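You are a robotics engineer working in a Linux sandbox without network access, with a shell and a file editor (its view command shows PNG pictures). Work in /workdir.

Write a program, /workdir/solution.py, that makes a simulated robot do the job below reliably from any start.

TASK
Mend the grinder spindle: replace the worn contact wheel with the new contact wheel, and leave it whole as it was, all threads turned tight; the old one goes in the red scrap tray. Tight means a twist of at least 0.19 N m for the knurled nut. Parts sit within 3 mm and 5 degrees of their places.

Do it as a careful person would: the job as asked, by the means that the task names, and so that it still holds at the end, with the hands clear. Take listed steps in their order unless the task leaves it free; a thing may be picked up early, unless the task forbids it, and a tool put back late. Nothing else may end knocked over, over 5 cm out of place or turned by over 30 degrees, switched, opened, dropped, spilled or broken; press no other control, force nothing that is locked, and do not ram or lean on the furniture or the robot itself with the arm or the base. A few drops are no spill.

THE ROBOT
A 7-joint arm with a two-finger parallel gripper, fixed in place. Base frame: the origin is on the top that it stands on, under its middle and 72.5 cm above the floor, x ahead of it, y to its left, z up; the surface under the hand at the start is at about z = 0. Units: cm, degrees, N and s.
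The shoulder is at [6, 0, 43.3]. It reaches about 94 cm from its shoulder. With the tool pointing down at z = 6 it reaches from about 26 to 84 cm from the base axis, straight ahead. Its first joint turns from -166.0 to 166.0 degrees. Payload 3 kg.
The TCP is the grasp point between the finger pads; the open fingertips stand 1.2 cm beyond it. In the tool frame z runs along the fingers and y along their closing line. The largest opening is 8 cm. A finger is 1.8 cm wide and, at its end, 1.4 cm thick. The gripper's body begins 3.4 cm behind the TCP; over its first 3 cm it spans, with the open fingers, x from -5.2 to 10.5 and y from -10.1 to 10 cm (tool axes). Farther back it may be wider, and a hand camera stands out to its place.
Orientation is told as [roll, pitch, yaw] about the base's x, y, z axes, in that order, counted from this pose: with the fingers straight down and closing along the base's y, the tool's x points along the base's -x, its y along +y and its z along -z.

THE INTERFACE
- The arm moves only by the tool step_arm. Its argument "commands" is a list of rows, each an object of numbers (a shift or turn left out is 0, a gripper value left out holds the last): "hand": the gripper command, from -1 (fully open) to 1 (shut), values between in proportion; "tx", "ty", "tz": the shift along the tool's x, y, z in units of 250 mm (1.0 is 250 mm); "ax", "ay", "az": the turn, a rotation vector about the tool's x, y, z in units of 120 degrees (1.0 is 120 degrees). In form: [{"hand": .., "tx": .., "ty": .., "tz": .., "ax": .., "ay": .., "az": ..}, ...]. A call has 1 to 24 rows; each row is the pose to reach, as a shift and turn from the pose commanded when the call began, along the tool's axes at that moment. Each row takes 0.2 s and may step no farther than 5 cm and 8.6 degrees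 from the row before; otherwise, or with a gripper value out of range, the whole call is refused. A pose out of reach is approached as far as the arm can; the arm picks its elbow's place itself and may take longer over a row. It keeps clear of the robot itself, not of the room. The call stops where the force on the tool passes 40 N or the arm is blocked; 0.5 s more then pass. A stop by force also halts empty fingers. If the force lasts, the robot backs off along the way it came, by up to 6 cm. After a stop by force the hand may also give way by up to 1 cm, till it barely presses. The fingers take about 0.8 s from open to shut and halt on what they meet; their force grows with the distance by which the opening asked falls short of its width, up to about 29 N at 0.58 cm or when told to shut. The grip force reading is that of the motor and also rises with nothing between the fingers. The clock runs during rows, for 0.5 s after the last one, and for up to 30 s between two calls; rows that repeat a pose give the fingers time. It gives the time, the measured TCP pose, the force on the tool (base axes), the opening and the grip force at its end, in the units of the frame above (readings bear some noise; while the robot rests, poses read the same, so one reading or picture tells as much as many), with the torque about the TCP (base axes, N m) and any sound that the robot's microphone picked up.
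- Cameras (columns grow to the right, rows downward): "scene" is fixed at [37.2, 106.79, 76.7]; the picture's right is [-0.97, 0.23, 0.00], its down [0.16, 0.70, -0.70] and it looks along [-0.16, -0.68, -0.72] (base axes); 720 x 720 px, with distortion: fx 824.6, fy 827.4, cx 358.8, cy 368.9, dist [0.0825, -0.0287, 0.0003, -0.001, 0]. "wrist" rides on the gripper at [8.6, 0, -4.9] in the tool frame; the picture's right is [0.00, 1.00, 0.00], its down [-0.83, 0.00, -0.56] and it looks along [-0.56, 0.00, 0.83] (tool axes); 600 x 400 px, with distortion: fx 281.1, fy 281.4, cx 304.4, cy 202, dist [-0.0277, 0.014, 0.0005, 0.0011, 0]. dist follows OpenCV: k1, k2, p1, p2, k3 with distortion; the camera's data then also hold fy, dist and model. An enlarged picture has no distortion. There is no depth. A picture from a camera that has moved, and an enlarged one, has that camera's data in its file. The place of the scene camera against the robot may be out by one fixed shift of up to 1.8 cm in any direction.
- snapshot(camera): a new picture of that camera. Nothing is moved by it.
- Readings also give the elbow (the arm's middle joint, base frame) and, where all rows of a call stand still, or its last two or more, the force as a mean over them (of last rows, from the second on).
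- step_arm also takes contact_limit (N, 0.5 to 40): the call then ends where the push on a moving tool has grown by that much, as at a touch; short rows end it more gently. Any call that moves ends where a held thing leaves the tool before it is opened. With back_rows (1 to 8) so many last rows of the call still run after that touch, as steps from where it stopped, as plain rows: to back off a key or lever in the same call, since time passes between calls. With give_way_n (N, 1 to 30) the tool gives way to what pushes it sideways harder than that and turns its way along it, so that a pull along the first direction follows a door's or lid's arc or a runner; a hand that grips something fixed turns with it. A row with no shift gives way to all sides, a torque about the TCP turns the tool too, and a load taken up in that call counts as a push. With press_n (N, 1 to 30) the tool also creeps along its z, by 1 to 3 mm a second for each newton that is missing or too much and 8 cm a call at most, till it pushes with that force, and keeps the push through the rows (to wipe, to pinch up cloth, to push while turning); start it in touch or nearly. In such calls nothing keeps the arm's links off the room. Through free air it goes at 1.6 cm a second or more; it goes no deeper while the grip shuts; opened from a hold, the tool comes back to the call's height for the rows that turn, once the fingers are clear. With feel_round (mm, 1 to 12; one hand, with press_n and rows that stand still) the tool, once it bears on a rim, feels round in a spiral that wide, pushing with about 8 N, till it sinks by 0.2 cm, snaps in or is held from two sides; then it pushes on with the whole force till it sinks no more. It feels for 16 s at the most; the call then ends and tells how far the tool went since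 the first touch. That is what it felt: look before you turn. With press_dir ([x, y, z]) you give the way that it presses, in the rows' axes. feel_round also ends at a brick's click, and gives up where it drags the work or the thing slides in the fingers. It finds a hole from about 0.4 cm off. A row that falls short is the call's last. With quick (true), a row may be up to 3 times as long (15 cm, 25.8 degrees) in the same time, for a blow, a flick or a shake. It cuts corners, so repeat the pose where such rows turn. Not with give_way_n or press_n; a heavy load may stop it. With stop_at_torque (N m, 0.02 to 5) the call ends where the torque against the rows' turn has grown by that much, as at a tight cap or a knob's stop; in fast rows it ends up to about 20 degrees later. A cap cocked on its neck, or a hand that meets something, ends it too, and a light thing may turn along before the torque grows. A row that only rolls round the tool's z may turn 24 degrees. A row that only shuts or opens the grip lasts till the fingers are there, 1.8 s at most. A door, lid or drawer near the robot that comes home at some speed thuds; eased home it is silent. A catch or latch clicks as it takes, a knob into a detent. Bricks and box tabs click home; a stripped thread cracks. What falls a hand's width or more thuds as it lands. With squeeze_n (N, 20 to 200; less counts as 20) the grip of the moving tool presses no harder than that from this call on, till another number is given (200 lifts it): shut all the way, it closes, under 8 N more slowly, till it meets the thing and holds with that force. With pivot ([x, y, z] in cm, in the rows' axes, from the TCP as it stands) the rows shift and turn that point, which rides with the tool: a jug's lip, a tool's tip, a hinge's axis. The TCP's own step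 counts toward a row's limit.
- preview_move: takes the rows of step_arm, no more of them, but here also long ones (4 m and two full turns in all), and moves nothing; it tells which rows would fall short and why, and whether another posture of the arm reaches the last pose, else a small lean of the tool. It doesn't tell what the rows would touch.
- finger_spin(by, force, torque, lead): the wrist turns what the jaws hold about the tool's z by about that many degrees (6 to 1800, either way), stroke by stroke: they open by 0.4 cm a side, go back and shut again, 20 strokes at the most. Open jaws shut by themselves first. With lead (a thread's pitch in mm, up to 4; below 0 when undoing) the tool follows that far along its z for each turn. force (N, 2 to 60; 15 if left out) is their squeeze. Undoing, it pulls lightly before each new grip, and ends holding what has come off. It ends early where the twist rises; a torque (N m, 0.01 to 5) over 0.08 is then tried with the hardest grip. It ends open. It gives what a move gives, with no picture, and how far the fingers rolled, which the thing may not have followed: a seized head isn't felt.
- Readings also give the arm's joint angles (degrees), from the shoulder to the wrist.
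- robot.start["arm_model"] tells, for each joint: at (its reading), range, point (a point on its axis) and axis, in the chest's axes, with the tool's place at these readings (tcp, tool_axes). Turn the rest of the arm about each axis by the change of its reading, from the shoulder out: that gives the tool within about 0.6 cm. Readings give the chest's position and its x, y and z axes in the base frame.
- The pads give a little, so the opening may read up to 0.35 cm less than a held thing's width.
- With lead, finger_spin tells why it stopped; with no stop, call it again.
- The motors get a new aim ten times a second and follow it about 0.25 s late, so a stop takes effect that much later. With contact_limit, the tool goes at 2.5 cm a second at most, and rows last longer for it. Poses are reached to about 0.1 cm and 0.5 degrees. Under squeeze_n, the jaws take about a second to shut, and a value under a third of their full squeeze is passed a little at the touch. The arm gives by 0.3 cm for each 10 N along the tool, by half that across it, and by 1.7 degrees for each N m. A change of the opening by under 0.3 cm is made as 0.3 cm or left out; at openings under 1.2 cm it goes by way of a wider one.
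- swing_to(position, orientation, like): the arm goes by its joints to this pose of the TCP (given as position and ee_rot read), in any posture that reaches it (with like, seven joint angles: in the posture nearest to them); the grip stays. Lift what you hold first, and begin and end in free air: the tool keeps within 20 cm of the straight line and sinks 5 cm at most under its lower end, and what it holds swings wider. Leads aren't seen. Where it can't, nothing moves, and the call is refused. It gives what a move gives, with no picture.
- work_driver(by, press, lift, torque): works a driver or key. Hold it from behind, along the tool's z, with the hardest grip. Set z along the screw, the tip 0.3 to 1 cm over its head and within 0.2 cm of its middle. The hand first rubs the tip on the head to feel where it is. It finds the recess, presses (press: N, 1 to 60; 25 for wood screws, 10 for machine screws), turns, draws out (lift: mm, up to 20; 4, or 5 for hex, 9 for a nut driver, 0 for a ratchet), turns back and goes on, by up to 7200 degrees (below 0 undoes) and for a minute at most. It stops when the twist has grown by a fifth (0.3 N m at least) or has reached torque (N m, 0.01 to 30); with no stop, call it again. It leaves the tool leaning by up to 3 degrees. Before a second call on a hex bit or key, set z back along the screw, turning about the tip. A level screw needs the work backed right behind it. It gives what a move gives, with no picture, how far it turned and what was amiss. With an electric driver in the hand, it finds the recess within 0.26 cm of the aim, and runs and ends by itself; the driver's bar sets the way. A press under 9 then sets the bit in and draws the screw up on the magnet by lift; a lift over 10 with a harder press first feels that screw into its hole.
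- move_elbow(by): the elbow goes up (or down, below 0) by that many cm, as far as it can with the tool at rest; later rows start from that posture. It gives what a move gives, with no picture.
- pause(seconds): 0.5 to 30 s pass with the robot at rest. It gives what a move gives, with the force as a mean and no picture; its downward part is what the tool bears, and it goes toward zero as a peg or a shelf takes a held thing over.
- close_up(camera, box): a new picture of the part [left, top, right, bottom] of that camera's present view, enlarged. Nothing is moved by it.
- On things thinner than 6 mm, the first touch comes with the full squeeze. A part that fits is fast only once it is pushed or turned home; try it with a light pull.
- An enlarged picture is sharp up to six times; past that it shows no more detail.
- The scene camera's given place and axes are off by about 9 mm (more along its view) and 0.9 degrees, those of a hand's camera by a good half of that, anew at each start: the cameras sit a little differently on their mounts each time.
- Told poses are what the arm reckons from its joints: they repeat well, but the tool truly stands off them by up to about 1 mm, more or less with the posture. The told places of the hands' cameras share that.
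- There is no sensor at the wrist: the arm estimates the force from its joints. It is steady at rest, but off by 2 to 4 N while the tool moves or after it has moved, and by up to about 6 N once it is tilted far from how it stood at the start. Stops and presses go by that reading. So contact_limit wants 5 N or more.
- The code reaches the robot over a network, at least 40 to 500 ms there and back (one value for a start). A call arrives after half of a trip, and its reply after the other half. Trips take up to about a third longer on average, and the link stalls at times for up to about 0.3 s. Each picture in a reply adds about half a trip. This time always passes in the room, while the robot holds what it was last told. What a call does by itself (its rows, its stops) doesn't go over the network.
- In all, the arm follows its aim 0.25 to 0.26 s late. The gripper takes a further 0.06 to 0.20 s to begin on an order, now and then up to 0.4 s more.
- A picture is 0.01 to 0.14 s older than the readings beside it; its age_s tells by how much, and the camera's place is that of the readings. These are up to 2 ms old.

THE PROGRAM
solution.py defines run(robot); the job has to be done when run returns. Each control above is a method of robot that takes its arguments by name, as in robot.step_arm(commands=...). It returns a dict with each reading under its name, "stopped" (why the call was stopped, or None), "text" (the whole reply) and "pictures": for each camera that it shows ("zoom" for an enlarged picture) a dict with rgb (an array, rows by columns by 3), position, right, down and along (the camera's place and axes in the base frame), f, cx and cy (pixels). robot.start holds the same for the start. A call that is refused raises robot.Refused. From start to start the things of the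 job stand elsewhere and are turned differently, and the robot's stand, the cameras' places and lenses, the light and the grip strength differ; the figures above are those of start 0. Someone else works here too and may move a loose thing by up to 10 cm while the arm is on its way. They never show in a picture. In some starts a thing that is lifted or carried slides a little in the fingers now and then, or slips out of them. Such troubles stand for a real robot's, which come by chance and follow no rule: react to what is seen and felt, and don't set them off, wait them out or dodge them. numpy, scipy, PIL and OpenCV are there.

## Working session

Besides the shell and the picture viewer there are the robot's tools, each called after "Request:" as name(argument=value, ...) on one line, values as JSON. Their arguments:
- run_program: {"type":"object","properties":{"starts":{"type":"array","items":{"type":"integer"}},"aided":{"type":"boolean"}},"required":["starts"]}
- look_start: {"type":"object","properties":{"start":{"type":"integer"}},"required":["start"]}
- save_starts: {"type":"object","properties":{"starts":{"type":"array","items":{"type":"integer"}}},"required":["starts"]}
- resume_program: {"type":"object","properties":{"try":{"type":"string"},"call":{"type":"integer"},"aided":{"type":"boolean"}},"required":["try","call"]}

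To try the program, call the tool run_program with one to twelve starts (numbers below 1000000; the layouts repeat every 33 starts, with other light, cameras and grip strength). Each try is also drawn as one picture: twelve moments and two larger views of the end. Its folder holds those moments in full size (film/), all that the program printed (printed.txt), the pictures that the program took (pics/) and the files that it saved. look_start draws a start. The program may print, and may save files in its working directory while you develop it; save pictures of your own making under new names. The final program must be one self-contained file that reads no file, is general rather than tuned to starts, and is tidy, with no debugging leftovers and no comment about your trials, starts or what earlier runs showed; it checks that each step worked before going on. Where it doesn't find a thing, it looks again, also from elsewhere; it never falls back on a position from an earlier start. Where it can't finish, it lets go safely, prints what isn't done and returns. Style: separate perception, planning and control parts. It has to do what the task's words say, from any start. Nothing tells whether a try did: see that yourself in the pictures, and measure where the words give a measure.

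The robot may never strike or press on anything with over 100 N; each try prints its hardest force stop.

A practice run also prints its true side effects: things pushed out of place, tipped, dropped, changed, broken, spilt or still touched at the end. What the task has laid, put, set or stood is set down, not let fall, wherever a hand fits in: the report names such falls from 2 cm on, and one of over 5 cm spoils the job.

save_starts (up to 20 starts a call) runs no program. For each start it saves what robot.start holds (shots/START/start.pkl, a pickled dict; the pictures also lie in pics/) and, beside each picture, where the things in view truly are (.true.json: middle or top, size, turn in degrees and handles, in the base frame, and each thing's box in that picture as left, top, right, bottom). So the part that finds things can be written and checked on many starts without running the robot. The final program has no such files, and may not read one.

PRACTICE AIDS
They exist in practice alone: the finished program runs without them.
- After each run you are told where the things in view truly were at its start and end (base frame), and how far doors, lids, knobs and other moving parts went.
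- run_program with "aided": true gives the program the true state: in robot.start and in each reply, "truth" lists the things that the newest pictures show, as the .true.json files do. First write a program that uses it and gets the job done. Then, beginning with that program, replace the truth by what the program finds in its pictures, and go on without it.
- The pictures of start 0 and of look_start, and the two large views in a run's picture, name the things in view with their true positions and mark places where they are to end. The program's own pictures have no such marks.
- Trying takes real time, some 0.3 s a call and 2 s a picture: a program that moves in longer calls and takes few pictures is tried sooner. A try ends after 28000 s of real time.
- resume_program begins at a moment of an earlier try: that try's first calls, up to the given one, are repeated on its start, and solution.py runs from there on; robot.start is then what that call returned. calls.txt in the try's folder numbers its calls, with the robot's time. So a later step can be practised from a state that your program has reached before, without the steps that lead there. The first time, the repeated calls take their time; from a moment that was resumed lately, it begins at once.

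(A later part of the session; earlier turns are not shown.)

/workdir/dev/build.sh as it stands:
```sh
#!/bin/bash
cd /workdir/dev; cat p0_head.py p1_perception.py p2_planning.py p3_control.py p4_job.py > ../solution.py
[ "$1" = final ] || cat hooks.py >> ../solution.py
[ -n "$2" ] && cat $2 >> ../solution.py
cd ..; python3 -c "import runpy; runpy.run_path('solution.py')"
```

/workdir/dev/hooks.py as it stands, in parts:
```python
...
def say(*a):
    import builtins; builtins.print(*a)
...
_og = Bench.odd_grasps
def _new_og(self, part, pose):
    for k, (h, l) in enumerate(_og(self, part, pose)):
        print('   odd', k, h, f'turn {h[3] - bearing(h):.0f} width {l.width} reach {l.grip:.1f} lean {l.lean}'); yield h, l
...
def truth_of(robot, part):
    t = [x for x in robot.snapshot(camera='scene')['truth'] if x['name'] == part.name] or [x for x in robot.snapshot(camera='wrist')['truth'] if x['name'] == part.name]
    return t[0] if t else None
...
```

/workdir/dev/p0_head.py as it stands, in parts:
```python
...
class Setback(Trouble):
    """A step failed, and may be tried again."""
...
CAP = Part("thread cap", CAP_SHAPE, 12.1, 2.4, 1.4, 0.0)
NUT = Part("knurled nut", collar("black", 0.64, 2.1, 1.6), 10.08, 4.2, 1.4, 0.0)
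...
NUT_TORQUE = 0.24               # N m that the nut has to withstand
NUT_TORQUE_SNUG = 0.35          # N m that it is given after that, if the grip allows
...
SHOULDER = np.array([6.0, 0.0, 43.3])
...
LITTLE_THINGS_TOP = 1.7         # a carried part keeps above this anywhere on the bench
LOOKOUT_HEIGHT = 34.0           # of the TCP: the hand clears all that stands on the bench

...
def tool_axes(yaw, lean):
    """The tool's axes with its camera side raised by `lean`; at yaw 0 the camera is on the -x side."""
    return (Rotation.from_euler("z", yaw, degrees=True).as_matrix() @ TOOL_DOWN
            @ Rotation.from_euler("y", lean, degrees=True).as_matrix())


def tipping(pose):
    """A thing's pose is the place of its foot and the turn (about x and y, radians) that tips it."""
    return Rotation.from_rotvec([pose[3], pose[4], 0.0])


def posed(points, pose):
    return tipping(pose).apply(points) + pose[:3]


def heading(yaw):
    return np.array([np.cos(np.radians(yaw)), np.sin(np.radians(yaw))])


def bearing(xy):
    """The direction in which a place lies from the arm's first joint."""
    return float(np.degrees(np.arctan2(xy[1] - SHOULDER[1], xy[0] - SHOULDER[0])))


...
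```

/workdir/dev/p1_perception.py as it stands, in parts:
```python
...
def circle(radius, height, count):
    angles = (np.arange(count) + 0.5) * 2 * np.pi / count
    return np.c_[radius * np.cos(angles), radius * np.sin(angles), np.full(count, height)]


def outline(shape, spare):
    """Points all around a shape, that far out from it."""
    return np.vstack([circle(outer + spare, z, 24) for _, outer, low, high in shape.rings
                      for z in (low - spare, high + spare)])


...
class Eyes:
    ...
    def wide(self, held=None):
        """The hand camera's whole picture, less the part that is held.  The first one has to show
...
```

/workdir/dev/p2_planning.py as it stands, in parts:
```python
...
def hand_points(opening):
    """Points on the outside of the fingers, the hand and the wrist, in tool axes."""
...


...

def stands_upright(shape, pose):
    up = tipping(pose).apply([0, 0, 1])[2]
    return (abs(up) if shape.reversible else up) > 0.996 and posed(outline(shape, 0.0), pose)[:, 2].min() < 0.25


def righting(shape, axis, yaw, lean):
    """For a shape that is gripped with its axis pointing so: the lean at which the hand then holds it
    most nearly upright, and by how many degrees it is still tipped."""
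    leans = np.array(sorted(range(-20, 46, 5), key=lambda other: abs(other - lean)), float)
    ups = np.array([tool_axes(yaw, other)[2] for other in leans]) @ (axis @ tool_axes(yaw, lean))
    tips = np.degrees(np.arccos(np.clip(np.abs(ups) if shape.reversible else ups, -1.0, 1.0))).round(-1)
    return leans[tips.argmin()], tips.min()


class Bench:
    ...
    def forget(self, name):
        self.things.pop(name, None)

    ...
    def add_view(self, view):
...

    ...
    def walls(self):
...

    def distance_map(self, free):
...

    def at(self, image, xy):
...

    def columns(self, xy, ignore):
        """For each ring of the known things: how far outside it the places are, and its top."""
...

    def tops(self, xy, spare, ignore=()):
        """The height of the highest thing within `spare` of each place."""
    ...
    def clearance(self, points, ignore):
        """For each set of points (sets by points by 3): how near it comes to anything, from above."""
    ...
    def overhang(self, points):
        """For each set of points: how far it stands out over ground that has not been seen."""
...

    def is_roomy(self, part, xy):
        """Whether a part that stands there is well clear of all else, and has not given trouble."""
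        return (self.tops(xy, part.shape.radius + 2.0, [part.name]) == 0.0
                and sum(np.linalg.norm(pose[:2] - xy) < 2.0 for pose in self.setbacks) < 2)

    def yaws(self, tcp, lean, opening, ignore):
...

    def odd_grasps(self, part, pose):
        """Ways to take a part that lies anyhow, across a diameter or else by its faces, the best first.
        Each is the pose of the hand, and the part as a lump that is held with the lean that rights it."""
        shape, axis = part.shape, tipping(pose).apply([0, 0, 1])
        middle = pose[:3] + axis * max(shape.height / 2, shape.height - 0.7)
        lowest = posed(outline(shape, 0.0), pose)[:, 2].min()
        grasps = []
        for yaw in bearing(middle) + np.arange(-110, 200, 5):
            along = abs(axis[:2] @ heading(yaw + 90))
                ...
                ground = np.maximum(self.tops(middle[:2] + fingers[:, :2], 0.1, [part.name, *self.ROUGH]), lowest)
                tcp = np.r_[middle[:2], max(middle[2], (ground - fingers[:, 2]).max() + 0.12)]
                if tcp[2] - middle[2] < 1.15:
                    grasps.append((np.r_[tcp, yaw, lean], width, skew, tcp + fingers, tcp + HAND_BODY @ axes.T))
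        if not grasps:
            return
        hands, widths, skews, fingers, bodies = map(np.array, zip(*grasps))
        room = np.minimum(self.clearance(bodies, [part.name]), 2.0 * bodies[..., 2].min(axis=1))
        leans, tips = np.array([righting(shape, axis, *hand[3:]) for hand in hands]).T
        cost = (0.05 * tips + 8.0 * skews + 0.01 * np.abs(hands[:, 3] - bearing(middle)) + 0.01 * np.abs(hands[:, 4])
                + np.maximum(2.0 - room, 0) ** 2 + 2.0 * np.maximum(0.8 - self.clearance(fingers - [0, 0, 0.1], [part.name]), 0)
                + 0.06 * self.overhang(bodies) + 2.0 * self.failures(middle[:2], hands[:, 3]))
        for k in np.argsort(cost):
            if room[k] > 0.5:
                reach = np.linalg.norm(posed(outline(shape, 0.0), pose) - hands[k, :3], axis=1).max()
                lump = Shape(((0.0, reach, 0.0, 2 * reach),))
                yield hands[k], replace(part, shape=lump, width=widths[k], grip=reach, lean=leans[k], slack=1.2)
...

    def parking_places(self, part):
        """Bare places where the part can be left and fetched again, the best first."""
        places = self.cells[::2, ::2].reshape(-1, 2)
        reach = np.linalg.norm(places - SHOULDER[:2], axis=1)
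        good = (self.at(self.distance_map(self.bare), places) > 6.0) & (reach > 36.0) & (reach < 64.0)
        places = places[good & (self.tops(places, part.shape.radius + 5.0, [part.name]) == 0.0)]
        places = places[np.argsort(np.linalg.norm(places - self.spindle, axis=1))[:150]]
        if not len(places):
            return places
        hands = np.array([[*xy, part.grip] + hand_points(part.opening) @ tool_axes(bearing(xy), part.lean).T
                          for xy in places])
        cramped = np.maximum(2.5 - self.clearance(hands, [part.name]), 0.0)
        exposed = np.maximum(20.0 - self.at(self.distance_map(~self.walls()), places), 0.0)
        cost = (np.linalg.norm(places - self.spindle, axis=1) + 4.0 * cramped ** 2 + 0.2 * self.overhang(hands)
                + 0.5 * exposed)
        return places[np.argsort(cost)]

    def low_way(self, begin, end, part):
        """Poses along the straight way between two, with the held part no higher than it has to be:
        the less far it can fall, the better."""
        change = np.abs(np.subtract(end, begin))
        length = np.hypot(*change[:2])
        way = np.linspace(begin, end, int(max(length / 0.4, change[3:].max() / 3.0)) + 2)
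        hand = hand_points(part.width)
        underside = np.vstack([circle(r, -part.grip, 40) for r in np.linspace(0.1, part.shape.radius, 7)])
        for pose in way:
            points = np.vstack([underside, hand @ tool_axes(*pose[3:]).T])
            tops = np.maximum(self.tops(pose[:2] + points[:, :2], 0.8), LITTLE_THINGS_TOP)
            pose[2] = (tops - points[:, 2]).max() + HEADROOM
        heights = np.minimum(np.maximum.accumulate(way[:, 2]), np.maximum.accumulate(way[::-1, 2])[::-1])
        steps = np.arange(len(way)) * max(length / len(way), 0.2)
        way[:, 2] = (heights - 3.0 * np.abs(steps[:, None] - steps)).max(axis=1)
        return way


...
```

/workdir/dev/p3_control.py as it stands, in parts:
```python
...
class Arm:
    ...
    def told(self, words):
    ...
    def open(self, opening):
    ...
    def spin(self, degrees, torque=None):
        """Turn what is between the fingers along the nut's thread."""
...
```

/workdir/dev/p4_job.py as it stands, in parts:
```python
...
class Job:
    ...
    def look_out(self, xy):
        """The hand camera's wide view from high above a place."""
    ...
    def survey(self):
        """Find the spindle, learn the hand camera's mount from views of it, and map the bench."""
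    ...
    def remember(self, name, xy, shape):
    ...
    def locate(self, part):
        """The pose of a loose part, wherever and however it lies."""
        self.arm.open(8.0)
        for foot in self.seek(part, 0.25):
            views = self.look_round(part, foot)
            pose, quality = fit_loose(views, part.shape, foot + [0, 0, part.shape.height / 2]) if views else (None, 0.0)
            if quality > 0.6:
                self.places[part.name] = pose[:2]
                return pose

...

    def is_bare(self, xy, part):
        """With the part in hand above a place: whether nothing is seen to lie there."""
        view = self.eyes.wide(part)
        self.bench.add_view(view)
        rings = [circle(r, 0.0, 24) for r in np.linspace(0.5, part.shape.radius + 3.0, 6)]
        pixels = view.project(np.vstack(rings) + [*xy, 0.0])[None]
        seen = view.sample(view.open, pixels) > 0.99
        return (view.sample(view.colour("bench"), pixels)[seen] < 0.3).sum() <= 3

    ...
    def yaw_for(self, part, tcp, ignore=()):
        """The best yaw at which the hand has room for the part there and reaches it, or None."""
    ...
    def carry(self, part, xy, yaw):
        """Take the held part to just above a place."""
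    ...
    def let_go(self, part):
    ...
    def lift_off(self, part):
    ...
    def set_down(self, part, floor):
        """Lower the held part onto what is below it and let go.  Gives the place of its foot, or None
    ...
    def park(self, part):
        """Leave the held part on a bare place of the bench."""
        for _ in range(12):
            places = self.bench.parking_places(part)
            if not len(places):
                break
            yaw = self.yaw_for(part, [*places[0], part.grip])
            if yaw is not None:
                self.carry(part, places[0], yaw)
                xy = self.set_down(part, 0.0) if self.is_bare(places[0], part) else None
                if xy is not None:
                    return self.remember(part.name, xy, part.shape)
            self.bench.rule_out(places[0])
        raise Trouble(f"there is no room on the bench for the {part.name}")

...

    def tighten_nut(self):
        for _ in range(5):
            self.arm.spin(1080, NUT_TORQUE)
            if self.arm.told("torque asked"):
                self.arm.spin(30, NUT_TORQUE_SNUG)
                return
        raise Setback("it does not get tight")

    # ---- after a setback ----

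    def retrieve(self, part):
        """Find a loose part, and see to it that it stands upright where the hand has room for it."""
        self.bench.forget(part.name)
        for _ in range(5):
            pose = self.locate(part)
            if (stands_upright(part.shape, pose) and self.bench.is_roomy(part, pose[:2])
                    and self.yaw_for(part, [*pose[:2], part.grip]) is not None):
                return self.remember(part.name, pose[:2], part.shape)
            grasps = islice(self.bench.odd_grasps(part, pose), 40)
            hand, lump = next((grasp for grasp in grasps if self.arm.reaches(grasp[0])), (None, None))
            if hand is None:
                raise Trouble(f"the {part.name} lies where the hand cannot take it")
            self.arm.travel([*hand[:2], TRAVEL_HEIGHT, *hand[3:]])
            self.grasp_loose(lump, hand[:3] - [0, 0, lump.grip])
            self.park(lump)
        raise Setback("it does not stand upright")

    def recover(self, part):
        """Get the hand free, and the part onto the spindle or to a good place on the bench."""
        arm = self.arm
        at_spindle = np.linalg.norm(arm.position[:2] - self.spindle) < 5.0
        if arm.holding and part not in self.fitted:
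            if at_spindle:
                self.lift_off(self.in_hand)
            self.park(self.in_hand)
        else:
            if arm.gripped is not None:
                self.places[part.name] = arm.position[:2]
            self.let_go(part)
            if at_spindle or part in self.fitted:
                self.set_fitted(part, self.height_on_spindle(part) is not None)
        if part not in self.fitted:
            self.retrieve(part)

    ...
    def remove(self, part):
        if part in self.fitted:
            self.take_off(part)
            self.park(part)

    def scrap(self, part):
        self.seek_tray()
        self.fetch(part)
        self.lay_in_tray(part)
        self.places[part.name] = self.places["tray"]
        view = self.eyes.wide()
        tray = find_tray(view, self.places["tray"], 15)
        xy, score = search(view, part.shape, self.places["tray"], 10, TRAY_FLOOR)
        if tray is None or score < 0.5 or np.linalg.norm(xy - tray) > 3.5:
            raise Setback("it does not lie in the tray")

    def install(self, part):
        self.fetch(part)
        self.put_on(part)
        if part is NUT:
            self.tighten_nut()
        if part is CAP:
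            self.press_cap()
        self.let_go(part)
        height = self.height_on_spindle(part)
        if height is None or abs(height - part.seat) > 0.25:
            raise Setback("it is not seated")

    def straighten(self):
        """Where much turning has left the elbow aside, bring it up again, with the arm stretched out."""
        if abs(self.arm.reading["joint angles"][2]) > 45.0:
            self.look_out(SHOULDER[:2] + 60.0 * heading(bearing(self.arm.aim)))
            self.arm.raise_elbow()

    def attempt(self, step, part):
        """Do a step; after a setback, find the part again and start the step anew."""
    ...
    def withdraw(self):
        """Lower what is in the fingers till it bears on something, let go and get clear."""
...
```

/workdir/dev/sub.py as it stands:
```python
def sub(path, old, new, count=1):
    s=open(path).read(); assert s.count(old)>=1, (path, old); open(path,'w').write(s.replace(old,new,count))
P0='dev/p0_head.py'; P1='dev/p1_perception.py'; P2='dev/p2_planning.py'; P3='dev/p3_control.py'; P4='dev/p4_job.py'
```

```bash
cd /workdir && mkdir -p dev/bak38 && cp dev/p*.py dev/bak38/ && cat > /tmp/e1.py <<'EOF'
exec(open('dev/sub.py').read())
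sub(P2, '''def stands_upright(shape, pose):
    up = tipping(pose).apply([0, 0, 1])[2]
    return (abs(up) if shape.reversible else up) > 0.996 and posed(outline(shape, 0.0), pose)[:, 2].min() < 0.25


def righting(shape, axis, yaw, lean):
    """For a shape that is gripped with its axis pointing so: the lean at which the hand then holds it
    most nearly upright, and by how many degrees it is still tipped."""
    leans = np.array(sorted(range(-20, 46, 5), key=lambda other: abs(other - lean)), float)
    ups = np.array([tool_axes(yaw, other)[2] for other in leans]) @ (axis @ tool_axes(yaw, lean))
    tips = np.degrees(np.arccos(np.clip(np.abs(ups) if shape.reversible else ups, -1.0, 1.0))).round(-1)
    return leans[tips.argmin()], tips.min()
''', '''def top_sides(shape, pose, expected=None):
    """The directions in which the shape's top may point.  Where both ends look alike there are two,
    unless the top is expected to point some way."""
    axis = tipping(pose).apply([0, 0, 1])
    sides = np.array([axis, -axis] if shape.reversible else [axis])
    return sides if expected is None else sides[[(sides @ expected).argmax()]]


def stands_upright(shape, pose, sides):
    return sides[:, 2].max() > 0.996 and posed(outline(shape, 0.0), pose)[:, 2].min() < 0.25


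def righting(sides, yaw, lean):
    """For a part that is gripped with its top pointing so: the lean at which the hand then holds it
    most nearly upright, and by how many degrees it is still tipped."""
    leans = np.array(sorted(range(-30, 46, 5), key=lambda other: abs(other - lean)), float)
    ups = np.array([tool_axes(yaw, other)[2] for other in leans]) @ (sides @ tool_axes(yaw, lean)).T
    tips = np.degrees(np.arccos(np.clip(ups.max(axis=1), -1.0, 1.0))).round(-1)
    return leans[tips.argmin()], tips.min()
''')
sub(P2, '''    def is_roomy(self, part, xy):
        """Whether a part that stands there is well clear of all else, and has not given trouble."""
        return (self.tops(xy, part.shape.radius + 2.0, [part.name]) == 0.0
                and sum(np.linalg.norm(pose[:2] - xy) < 2.0 for pose in self.setbacks) < 2)
''', '''    def is_awkward(self, xy):
        """Whether the hand has failed near that place more than once."""
        return sum(np.linalg.norm(pose[:2] - xy) < 2.0 for pose in self.setbacks) > 1
''')
sub(P2, "def odd_grasps(self, part, pose):", "def odd_grasps(self, part, pose, sides):")
sub(P2, "righting(shape, axis, *hand[3:])", "righting(sides, *hand[3:])")
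s = open(P2).read()
a = s.index("    def parking_places"); b = s.index("    def low_way")
s = s[:a] + '''    def parking_places(self, part):
        """Bare places near the spindle where the part can be left and fetched again, the best first."""
        places = self.cells[::2, ::2].reshape(-1, 2)
        distance = np.linalg.norm(places - self.spindle, axis=1)
        reach = np.linalg.norm(places - SHOULDER[:2], axis=1)
        gap = np.min([gap for gap, _ in self.columns(places, [part.name])], axis=0) - part.shape.radius
        bare = self.at(self.distance_map(self.bare), places) - part.shape.radius
        pinch = np.maximum([5.0 - gap, 3.5 - bare, (36.0 - reach) / 2, (reach - 64.0) / 2], 0.0)
        cost = distance + 5.0 * pinch.sum(axis=0)
        usable = np.flatnonzero((pinch.max(axis=0) < 2.0) & (distance < PARKING_RANGE))
        best = usable[np.argsort(cost[usable])[:150]]
        places, cost = places[best], cost[best]
        if not len(places):
            return places
        hands = np.array([[*xy, part.grip] + hand_points(part.opening) @ tool_axes(bearing(xy), part.lean).T
                          for xy in places])
        cramped = np.maximum(2.5 - self.clearance(hands, [part.name]), 0.0)
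        exposed = np.maximum(20.0 - self.at(self.distance_map(~self.walls()), places), 0.0)
        return places[np.argsort(cost + 4.0 * cramped ** 2 + 0.2 * self.overhang(hands) + 0.5 * exposed)]

''' + s[b:]
open(P2, 'w').write(s)
sub(P0, "LOOKOUT_HEIGHT = 34.0 ", "PARKING_RANGE = 35.0            # from the spindle\nLOOKOUT_HEIGHT = 34.0 ")
sub(P4, "if quality > 0.6:", "if quality > 0.65:")
sub(P4, '''    def is_bare(self, xy, part):
        """With the part in hand above a place: whether nothing is seen to lie there."""
        view = self.eyes.wide(part)
        self.bench.add_view(view)
        rings = [circle(r, 0.0, 24) for r in np.linspace(0.5, part.shape.radius + 3.0, 6)]
''', '''    def is_bare(self, xy, radius):
        """With a part in hand above a place: whether nothing is seen to lie there."""
        view = self.eyes.wide(self.in_hand)
        self.bench.add_view(view)
        rings = [circle(r, 0.0, 24) for r in np.linspace(0.5, radius, 6)]
''')
sub(P4, '''        for _ in range(12):
            places = self.bench.parking_places(part)
            if not len(places):
                break
            yaw = self.yaw_for(part, [*places[0], part.grip])
            if yaw is not None:
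                self.carry(part, places[0], yaw)
                xy = self.set_down(part, 0.0) if self.is_bare(places[0], part) else None
''', '''        held = self.in_hand
        for _ in range(12):
            places = self.bench.parking_places(part)
            if not len(places):
                break
            yaw = self.yaw_for(held, [*places[0], held.grip])
            if yaw is not None and (held is part or self.yaw_for(part, [*places[0], part.grip]) is not None):
                self.carry(held, places[0], yaw)
                xy = self.set_down(held, 0.0) if self.is_bare(places[0], part.shape.radius + 2.5) else None
''')
sub(P4, '''    def tighten_nut(self):
        for _ in range(5):
            self.arm.spin(1080, NUT_TORQUE)
            if self.arm.told("torque asked"):
                self.arm.spin(30, NUT_TORQUE_SNUG)
                return
        raise Setback("it does not get tight")
''', '''    def tighten_nut(self):
        """Spin the held nut home.  Tells whether it got tight."""
        for _ in range(4):
            self.arm.spin(1080, NUT_TORQUE)
            if self.arm.told("torque asked"):
                self.arm.spin(30, NUT_TORQUE_SNUG)
                return True
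        return False
''')
sub(P4, '''    def retrieve(self, part):
        """Find a loose part, and see to it that it stands upright where the hand has room for it."""
        self.bench.forget(part.name)
        for _ in range(5):
            pose = self.locate(part)
            if (stands_upright(part.shape, pose) and self.bench.is_roomy(part, pose[:2])
                    and self.yaw_for(part, [*pose[:2], part.grip]) is not None):
                return self.remember(part.name, pose[:2], part.shape)
            grasps = islice(self.bench.odd_grasps(part, pose), 40)
''', '''    def retrieve(self, part, top=None):
        """Find a loose part, and see to it that it stands upright where the hand has room for it.
        `top` is the way that its top points, where that is known and cannot be seen."""
        self.bench.forget(part.name)
        for _ in range(5):
            pose = self.locate(part)
            sides = top_sides(part.shape, pose, top)
            if (stands_upright(part.shape, pose, sides) and not self.bench.is_awkward(pose[:2])
                    and self.yaw_for(part, [*pose[:2], part.grip]) is not None):
                return self.remember(part.name, pose[:2], part.shape)
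            grasps = islice(self.bench.odd_grasps(part, pose, sides), 40)
''')
sub(P4, '''            self.park(lump)
        raise Setback("it does not stand upright")
''', '''            self.park(part)
            self.bench.forget(part.name)
            if top is not None:
                top = self.arm.axes @ tool_axes(*hand[3:]).T @ sides[0]
        raise Setback("it does not stand upright")

    def turn_over(self, part):
        """Take a part off the spindle again, and leave it on the bench the other way up."""
        self.let_go(part)
        self.remove(part)
        self.retrieve(part, top=np.array([0.0, 0.0, -1.0]))
''')
sub(P4, '''                self.lift_off(self.in_hand)
            self.park(self.in_hand)
''', '''                self.lift_off(self.in_hand)
            self.park(part)
''')
sub(P4, '''        if part is NUT:
            self.tighten_nut()
''', '''        if part is NUT and not self.tighten_nut():
            self.turn_over(part)
            raise Setback("it did not take its thread that way up")
''')
sub(P4, "self.look_out(SHOULDER[:2] + 60.0 * heading(bearing(self.arm.aim)))", "self.look_out(SHOULDER[:2] + 60.0 * heading(bearing(self.spindle)))")
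sub('dev/hooks.py', '''def _new_og(self, part, pose):
    for k, (h, l) in enumerate(_og(self, part, pose)):''', '''def _new_og(self, part, pose, sides):
    for k, (h, l) in enumerate(_og(self, part, pose, sides)):''')
EOF
python3 /tmp/e1.py && dev/build.sh dev x_drops.py && echo ok; grep -E "spin|put_on|install_nut|height_on" runs/038_start4/log.txt | tail -40 | cut -c1-230
```

```text
ok
   4.8 find_spindle() -> ([27.73 36.3 ],.,.) @[27.98 36.96 34.01] w8.0 q0.00 v1
  33.3 height_on_spindle(thread cap) -> 12.10 @[27.43 36.22 17.79] w8.0 q0.92 v10 TRUE [27.4, 36.2] z12.1 tilt 0
 236.0 height_on_spindle(knurled nut) -> 10.09 @[27.34 36.22 17.77] w8.0 q0.97 v26 TRUE [27.4, 36.2] z10.1 tilt 0
   [finger_spin 456.6 [27.4, 36.22, 12.69] F[0.2, -0.7, -2.7] w4.05 roll -180.0 it has come off its thread and is still held ]
 586.5 height_on_spindle(spacer sleeve) -> 8.65 @[27.43 36.28 17.77] w7.96 q1.00 v38 TRUE [27.5, 36.2] z8.6 tilt 0
 628.3 height_on_spindle(clamp flange) -> 7.38 @[27.34 36.18 17.85] w5.45 q0.97 v42 TRUE [27.5, 36.2] z7.4 tilt 0
 673.9 height_on_spindle(worn contact wheel) -> 3.36 @[27.4  36.29 17.8 ] w7.37 q0.99 v47 TRUE [27.4, 36.2] z3.4 tilt 0
 766.8 put_on(new contact wheel) -> None @[27.4  36.26  6.74] w4.12 q0.97 v53
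 773.0 height_on_spindle(new contact wheel) -> 3.37 @[27.43 36.2  17.79] w6.42 q0.96 v54 TRUE [27.4, 36.2] z3.4 tilt 0
 822.2 put_on(clamp flange) -> None @[27.41 36.1   8.96] w4.98 q0.92 v57
 828.1 height_on_spindle(clamp flange) -> 7.36 @[27.37 36.21 17.83] w7.37 q0.91 v58 TRUE [27.4, 36.2] z7.4 tilt 0
 862.2 put_on(spacer sleeve) !! it slipped out of the fingers
1007.3 put_on(spacer sleeve) -> None @[27.43 36.25 10.01] w3.12 q0.99 v72
1013.6 height_on_spindle(spacer sleeve) -> 8.63 @[27.41 36.24 17.82] w5.42 q1.00 v73 TRUE [27.4, 36.3] z8.6 tilt 180
--- install_nut at call 498
1046.1 put_on(knurled nut) !! it slipped out of the fingers
1106.2 put_on(knurled nut) !! it slipped out of the fingers
1237.8 put_on(knurled nut) -> None @[27.34 36.22 13.13] w4.03 q0.97 v93
1573.4 height_on_spindle(knurled nut) -> 10.02 @[27.47 36.24 17.83] w6.14 q0.96 v94 TRUE [27.5, 36.2] z10.0 tilt 180
1585.5 height_on_spindle(knurled nut) -> 10.02 @[27.43 36.21 17.77] w6.14 q0.97 v96 TRUE [27.5, 36.2] z10.0 tilt 180
   [finger_spin 1601.0 [27.52, 36.22, 11.78] F[-3.7, 1.5, -3.8] w4.05 roll -240.0 it has come off its thread and is still held ]
1624.8 put_on(knurled nut) -> None @[27.48 36.29 12.23] w4.05 q0.97 v97
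1961.7 height_on_spindle(knurled nut) -> 10.02 @[27.42 36.23 17.79] w6.14 q0.99 v98 TRUE [27.5, 36.1] z10.0 tilt 180
1961.7 height_on_spindle(knurled nut) -> 10.02 @[27.42 36.23 17.79] w6.14 q0.99 v99 TRUE [27.5, 36.1] z10.0 tilt 180
   [finger_spin 1978.0 [27.35, 36.18, 11.78] F[-1.8, 0.0, -4.5] w4.08 roll -240.0 it has come off its thread and is still held ]
2003.7 put_on(knurled nut) -> None @[27.47 36.31 12.09] w4.07 q0.96 v100
2342.4 height_on_spindle(knurled nut) -> 10.03 @[27.35 36.19 17.79] w6.14 q0.98 v101 TRUE [27.5, 36.1] z10.0 tilt 180
2346.4 height_on_spindle(knurled nut) -> 10.03 @[27.39 36.31 17.8 ] w6.14 q0.97 v102 TRUE [27.5, 36.1] z10.0 tilt 180
   [finger_spin 2362.0 [27.36, 36.14, 11.8] F[0.3, -0.3, -4.7] w4.12 roll -240.0 it has come off its thread and is still held ]
2383.4 height_on_spindle(knurled nut) -> 10.04 @[27.39 36.27 17.76] w6.42 q0.97 v103 TRUE [27.4, 36.3] z10.0 tilt 180
2383.4 height_on_spindle(knurled nut) -> 10.04 @[27.39 36.27 17.76] w6.42 q0.97 v104 TRUE [27.4, 36.3] z10.0 tilt 180
   [finger_spin 2399.5 [27.45, 36.18, 11.94] F[-0.7, -0.8, -4.2] w4.05 roll -240.0 it has come off its thread and is still held ]
2422.2 put_on(knurled nut) -> None @[27.43 36.18 12.11] w4.05 q0.97 v105
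2761.1 height_on_spindle(knurled nut) -> 10.03 @[27.47 36.22 17.75] w6.14 q0.96 v106 TRUE [27.5, 36.1] z10.0 tilt 180
2763.2 height_on_spindle(knurled nut) -> 10.01 @[27.39 36.24 17.76] w6.14 q0.99 v107 TRUE [27.5, 36.1] z10.0 tilt 180
   [finger_spin 2778.7 [27.39, 36.17, 11.74] F[-0.8, -0.7, -3.7] w4.12 roll -240.0 it has come off its thread and is still held ]
2802.1 put_on(knurled nut) -> None @[27.41 36.25 11.98] w4.05 q0.96 v108
```

```bash
cd /workdir && cat > /tmp/e2.py <<'EOF'
exec(open('dev/sub.py').read())
sub(P4, '''            self.park(part)
            self.bench.forget(part.name)
''', '''            self.park(part)
''')
sub(P4, '''        for _ in range(4):
            self.arm.spin(1080''', '''        for _ in range(5):
            self.arm.spin(1080''')
EOF
python3 /tmp/e2.py
cat > dev/x_flip.py <<'EOF'
def run(robot):
    job = Job(robot)
    try:
        job.survey()
        for part in (CAP, NUT):
            job.attempt(job.remove, part)
        job.bench.setbacks = []
        job.retrieve(NUT, top=np.array([0, 0, -1.0]))
        say('flipped', truth_of(robot, NUT))
        for part in (NUT, CAP):
            job.attempt(job.install, part)
        say('done')
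    except Trouble as t:
        say('TROUBLE', t)
        job.withdraw()
EOF
dev/build.sh dev x_flip.py
```

```text
(no output)
```

Request:
run_program(starts=[2,7,14,20], aided=true)

```text
start 2: the program ran to its end; ended at 436 s after 207 calls; force stops 0; side effects: none; picture: runs/039_start2/film.png
truly, at the start (base frame, cm): new contact wheel middle [31.1, -6.3, 2.0], turned 107.0 degrees; clamp flange middle [39.7, -23.9, 8.0], turned 135.0 degrees; spacer sleeve middle [39.7, -23.9, 9.3], turned 135.0 degrees; knurled nut middle [39.7, -23.9, 10.9], turned 135.0 degrees; thread cap middle [39.7, -23.9, 13.1], turned 135.0 degrees; worn contact wheel middle [39.7, -23.9, 5.4], turned 135.0 degrees; red scrap tray top [58.8, -47.2, 0.4], turned 135.0 degrees; leaflet middle [13.0, -41.4, 13.3], turned 122.0 degrees
truly, at the end (base frame, cm): new contact wheel middle [31.1, -6.3, 2.0], turned 107.0 degrees; clamp flange middle [39.7, -23.9, 8.0], turned 135.0 degrees; spacer sleeve middle [39.7, -23.9, 9.3], turned 135.0 degrees; knurled nut middle [48.4, -6.9, 0.8], turned -21.0 degrees; thread cap middle [53.7, -17.9, 1.0], turned 149.0 degrees; worn contact wheel middle [39.7, -23.9, 5.4], turned 135.0 degrees; red scrap tray top [58.8, -47.2, 0.4], turned 135.0 degrees
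TROUBLE the knurled nut is nowhere to be seen

start 7: the program ran to its end; ended at 1375 s after 419 calls; force stops 0; side effects: none; picture: runs/039_start7/film.png
truly, at the start (base frame, cm): new contact wheel middle [19.1, -18.5, 2.0], turned 75.0 degrees; clamp flange middle [11.2, -35.0, 8.0], turned 90.0 degrees; spacer sleeve middle [11.2, -35.0, 9.3], turned 90.0 degrees; knurled nut middle [11.2, -35.0, 10.9], turned 90.0 degrees; thread cap middle [11.2, -35.0, 13.1], turned 90.0 degrees; worn contact wheel middle [11.2, -35.0, 5.4], turned 90.0 degrees; red scrap tray top [8.2, -65.0, 0.4], turned 90.0 degrees; red scrap tray middle [8.2, -65.0, 1.5], turned 90.0 degrees; leaflet middle [-19.3, -42.8, 13.3], turned 88.0 degrees
truly, at the end (base frame, cm): new contact wheel middle [19.1, -18.5, 2.0], turned 75.0 degrees; clamp flange middle [11.2, -35.0, 8.0], turned 90.0 degrees; spacer sleeve middle [11.2, -35.0, 9.3], turned 59.0 degrees; knurled nut middle [11.2, -35.0, 10.9], turned -95.0 degrees; thread cap middle [11.2, -35.0, 13.1], turned 89.0 degrees; worn contact wheel middle [11.2, -35.0, 5.4], turned 90.0 degrees; red scrap tray top [8.2, -65.0, 0.4], turned 90.0 degrees; leaflet middle [-19.3, -42.8, 13.3], turned 88.0 degrees; red scrap tray middle [8.2, -65.0, 1.5], turned 90.0 degrees
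flipped {'name': 'knurled nut', 'centre': [29.3, -33.2, 0.8], 'size': [4.2, 4.2, 1.6], 'yaw': -57.0, 'tilt': 180, 'foot_top_z': [0.0, 1.6]}
done

start 14: the program ran to its end; ended at 1237 s after 465 calls; force stops 0; side effects: none; picture: runs/039_start14/film.png
truly, at the start (base frame, cm): new contact wheel middle [22.0, 13.3, 2.0], turned -163.0 degrees; clamp flange middle [41.6, 22.1, 8.0], turned -135.0 degrees; spacer sleeve middle [41.6, 22.1, 9.3], turned -135.0 degrees; knurled nut middle [41.6, 22.1, 10.9], turned -135.0 degrees; thread cap middle [41.6, 22.1, 13.1], turned -135.0 degrees; worn contact wheel middle [41.6, 22.1, 5.4], turned -135.0 degrees; red scrap tray top [64.9, 41.2, 0.4], turned -135.0 degrees
truly, at the end (base frame, cm): new contact wheel middle [22.0, 13.3, 2.0], turned -163.0 degrees; clamp flange middle [41.6, 22.1, 8.0], turned -135.0 degrees; spacer sleeve middle [41.5, 22.1, 9.3], turned -153.0 degrees; knurled nut middle [41.6, 22.1, 10.9], turned 76.0 degrees; thread cap middle [41.6, 22.1, 13.1], turned -99.0 degrees; worn contact wheel middle [41.6, 22.1, 5.4], turned -135.0 degrees; red scrap tray top [64.9, 41.2, 0.4], turned -135.0 degrees; leaflet middle [55.4, 0.8, 13.3], turned -139.0 degrees; red scrap tray middle [64.9, 41.2, 1.5], turned -135.0 degrees
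flipped {'name': 'knurled nut', 'centre': [31.5, 37.8, 0.8], 'size': [4.2, 4.2, 1.6], 'yaw': 40.0, 'tilt': 180, 'foot_top_z': [0.0, 1.6]}
done

start 20: the program ran to its end; ended at 359 s after 100 calls; force stops 0; side effects: none; picture: runs/039_start20/film.png
truly, at the start (base frame, cm): new contact wheel middle [28.2, 11.4, 2.0], turned -180.0 degrees; clamp flange middle [45.0, 16.2, 8.0], turned 180.0 degrees; spacer sleeve middle [45.0, 16.2, 9.3], turned 180.0 degrees; knurled nut middle [45.0, 16.2, 10.9], turned 180.0 degrees; thread cap middle [45.0, 16.2, 13.1], turned 180.0 degrees; worn contact wheel middle [45.0, 16.2, 5.4], turned 180.0 degrees; red scrap tray top [75.0, 13.2, 0.4], turned 180.0 degrees; leaflet middle [40.0, -16.4, 13.3], turned -173.0 degrees; red scrap tray middle [75.0, 13.2, 1.5], turned 180.0 degrees
truly, at the end (base frame, cm): new contact wheel middle [28.2, 11.4, 2.0], turned -180.0 degrees; clamp flange middle [45.0, 16.2, 8.0], turned 180.0 degrees; spacer sleeve middle [45.0, 16.2, 9.3], turned 180.0 degrees; knurled nut middle [40.3, 27.2, 0.8], turned -177.0 degrees; thread cap middle [47.1, 32.2, 1.0], turned -165.0 degrees; worn contact wheel middle [45.0, 16.2, 5.4], turned 180.0 degrees; red scrap tray top [75.0, 13.2, 0.4], turned 180.0 degrees
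TROUBLE the arm did not get there (out of reach)
```

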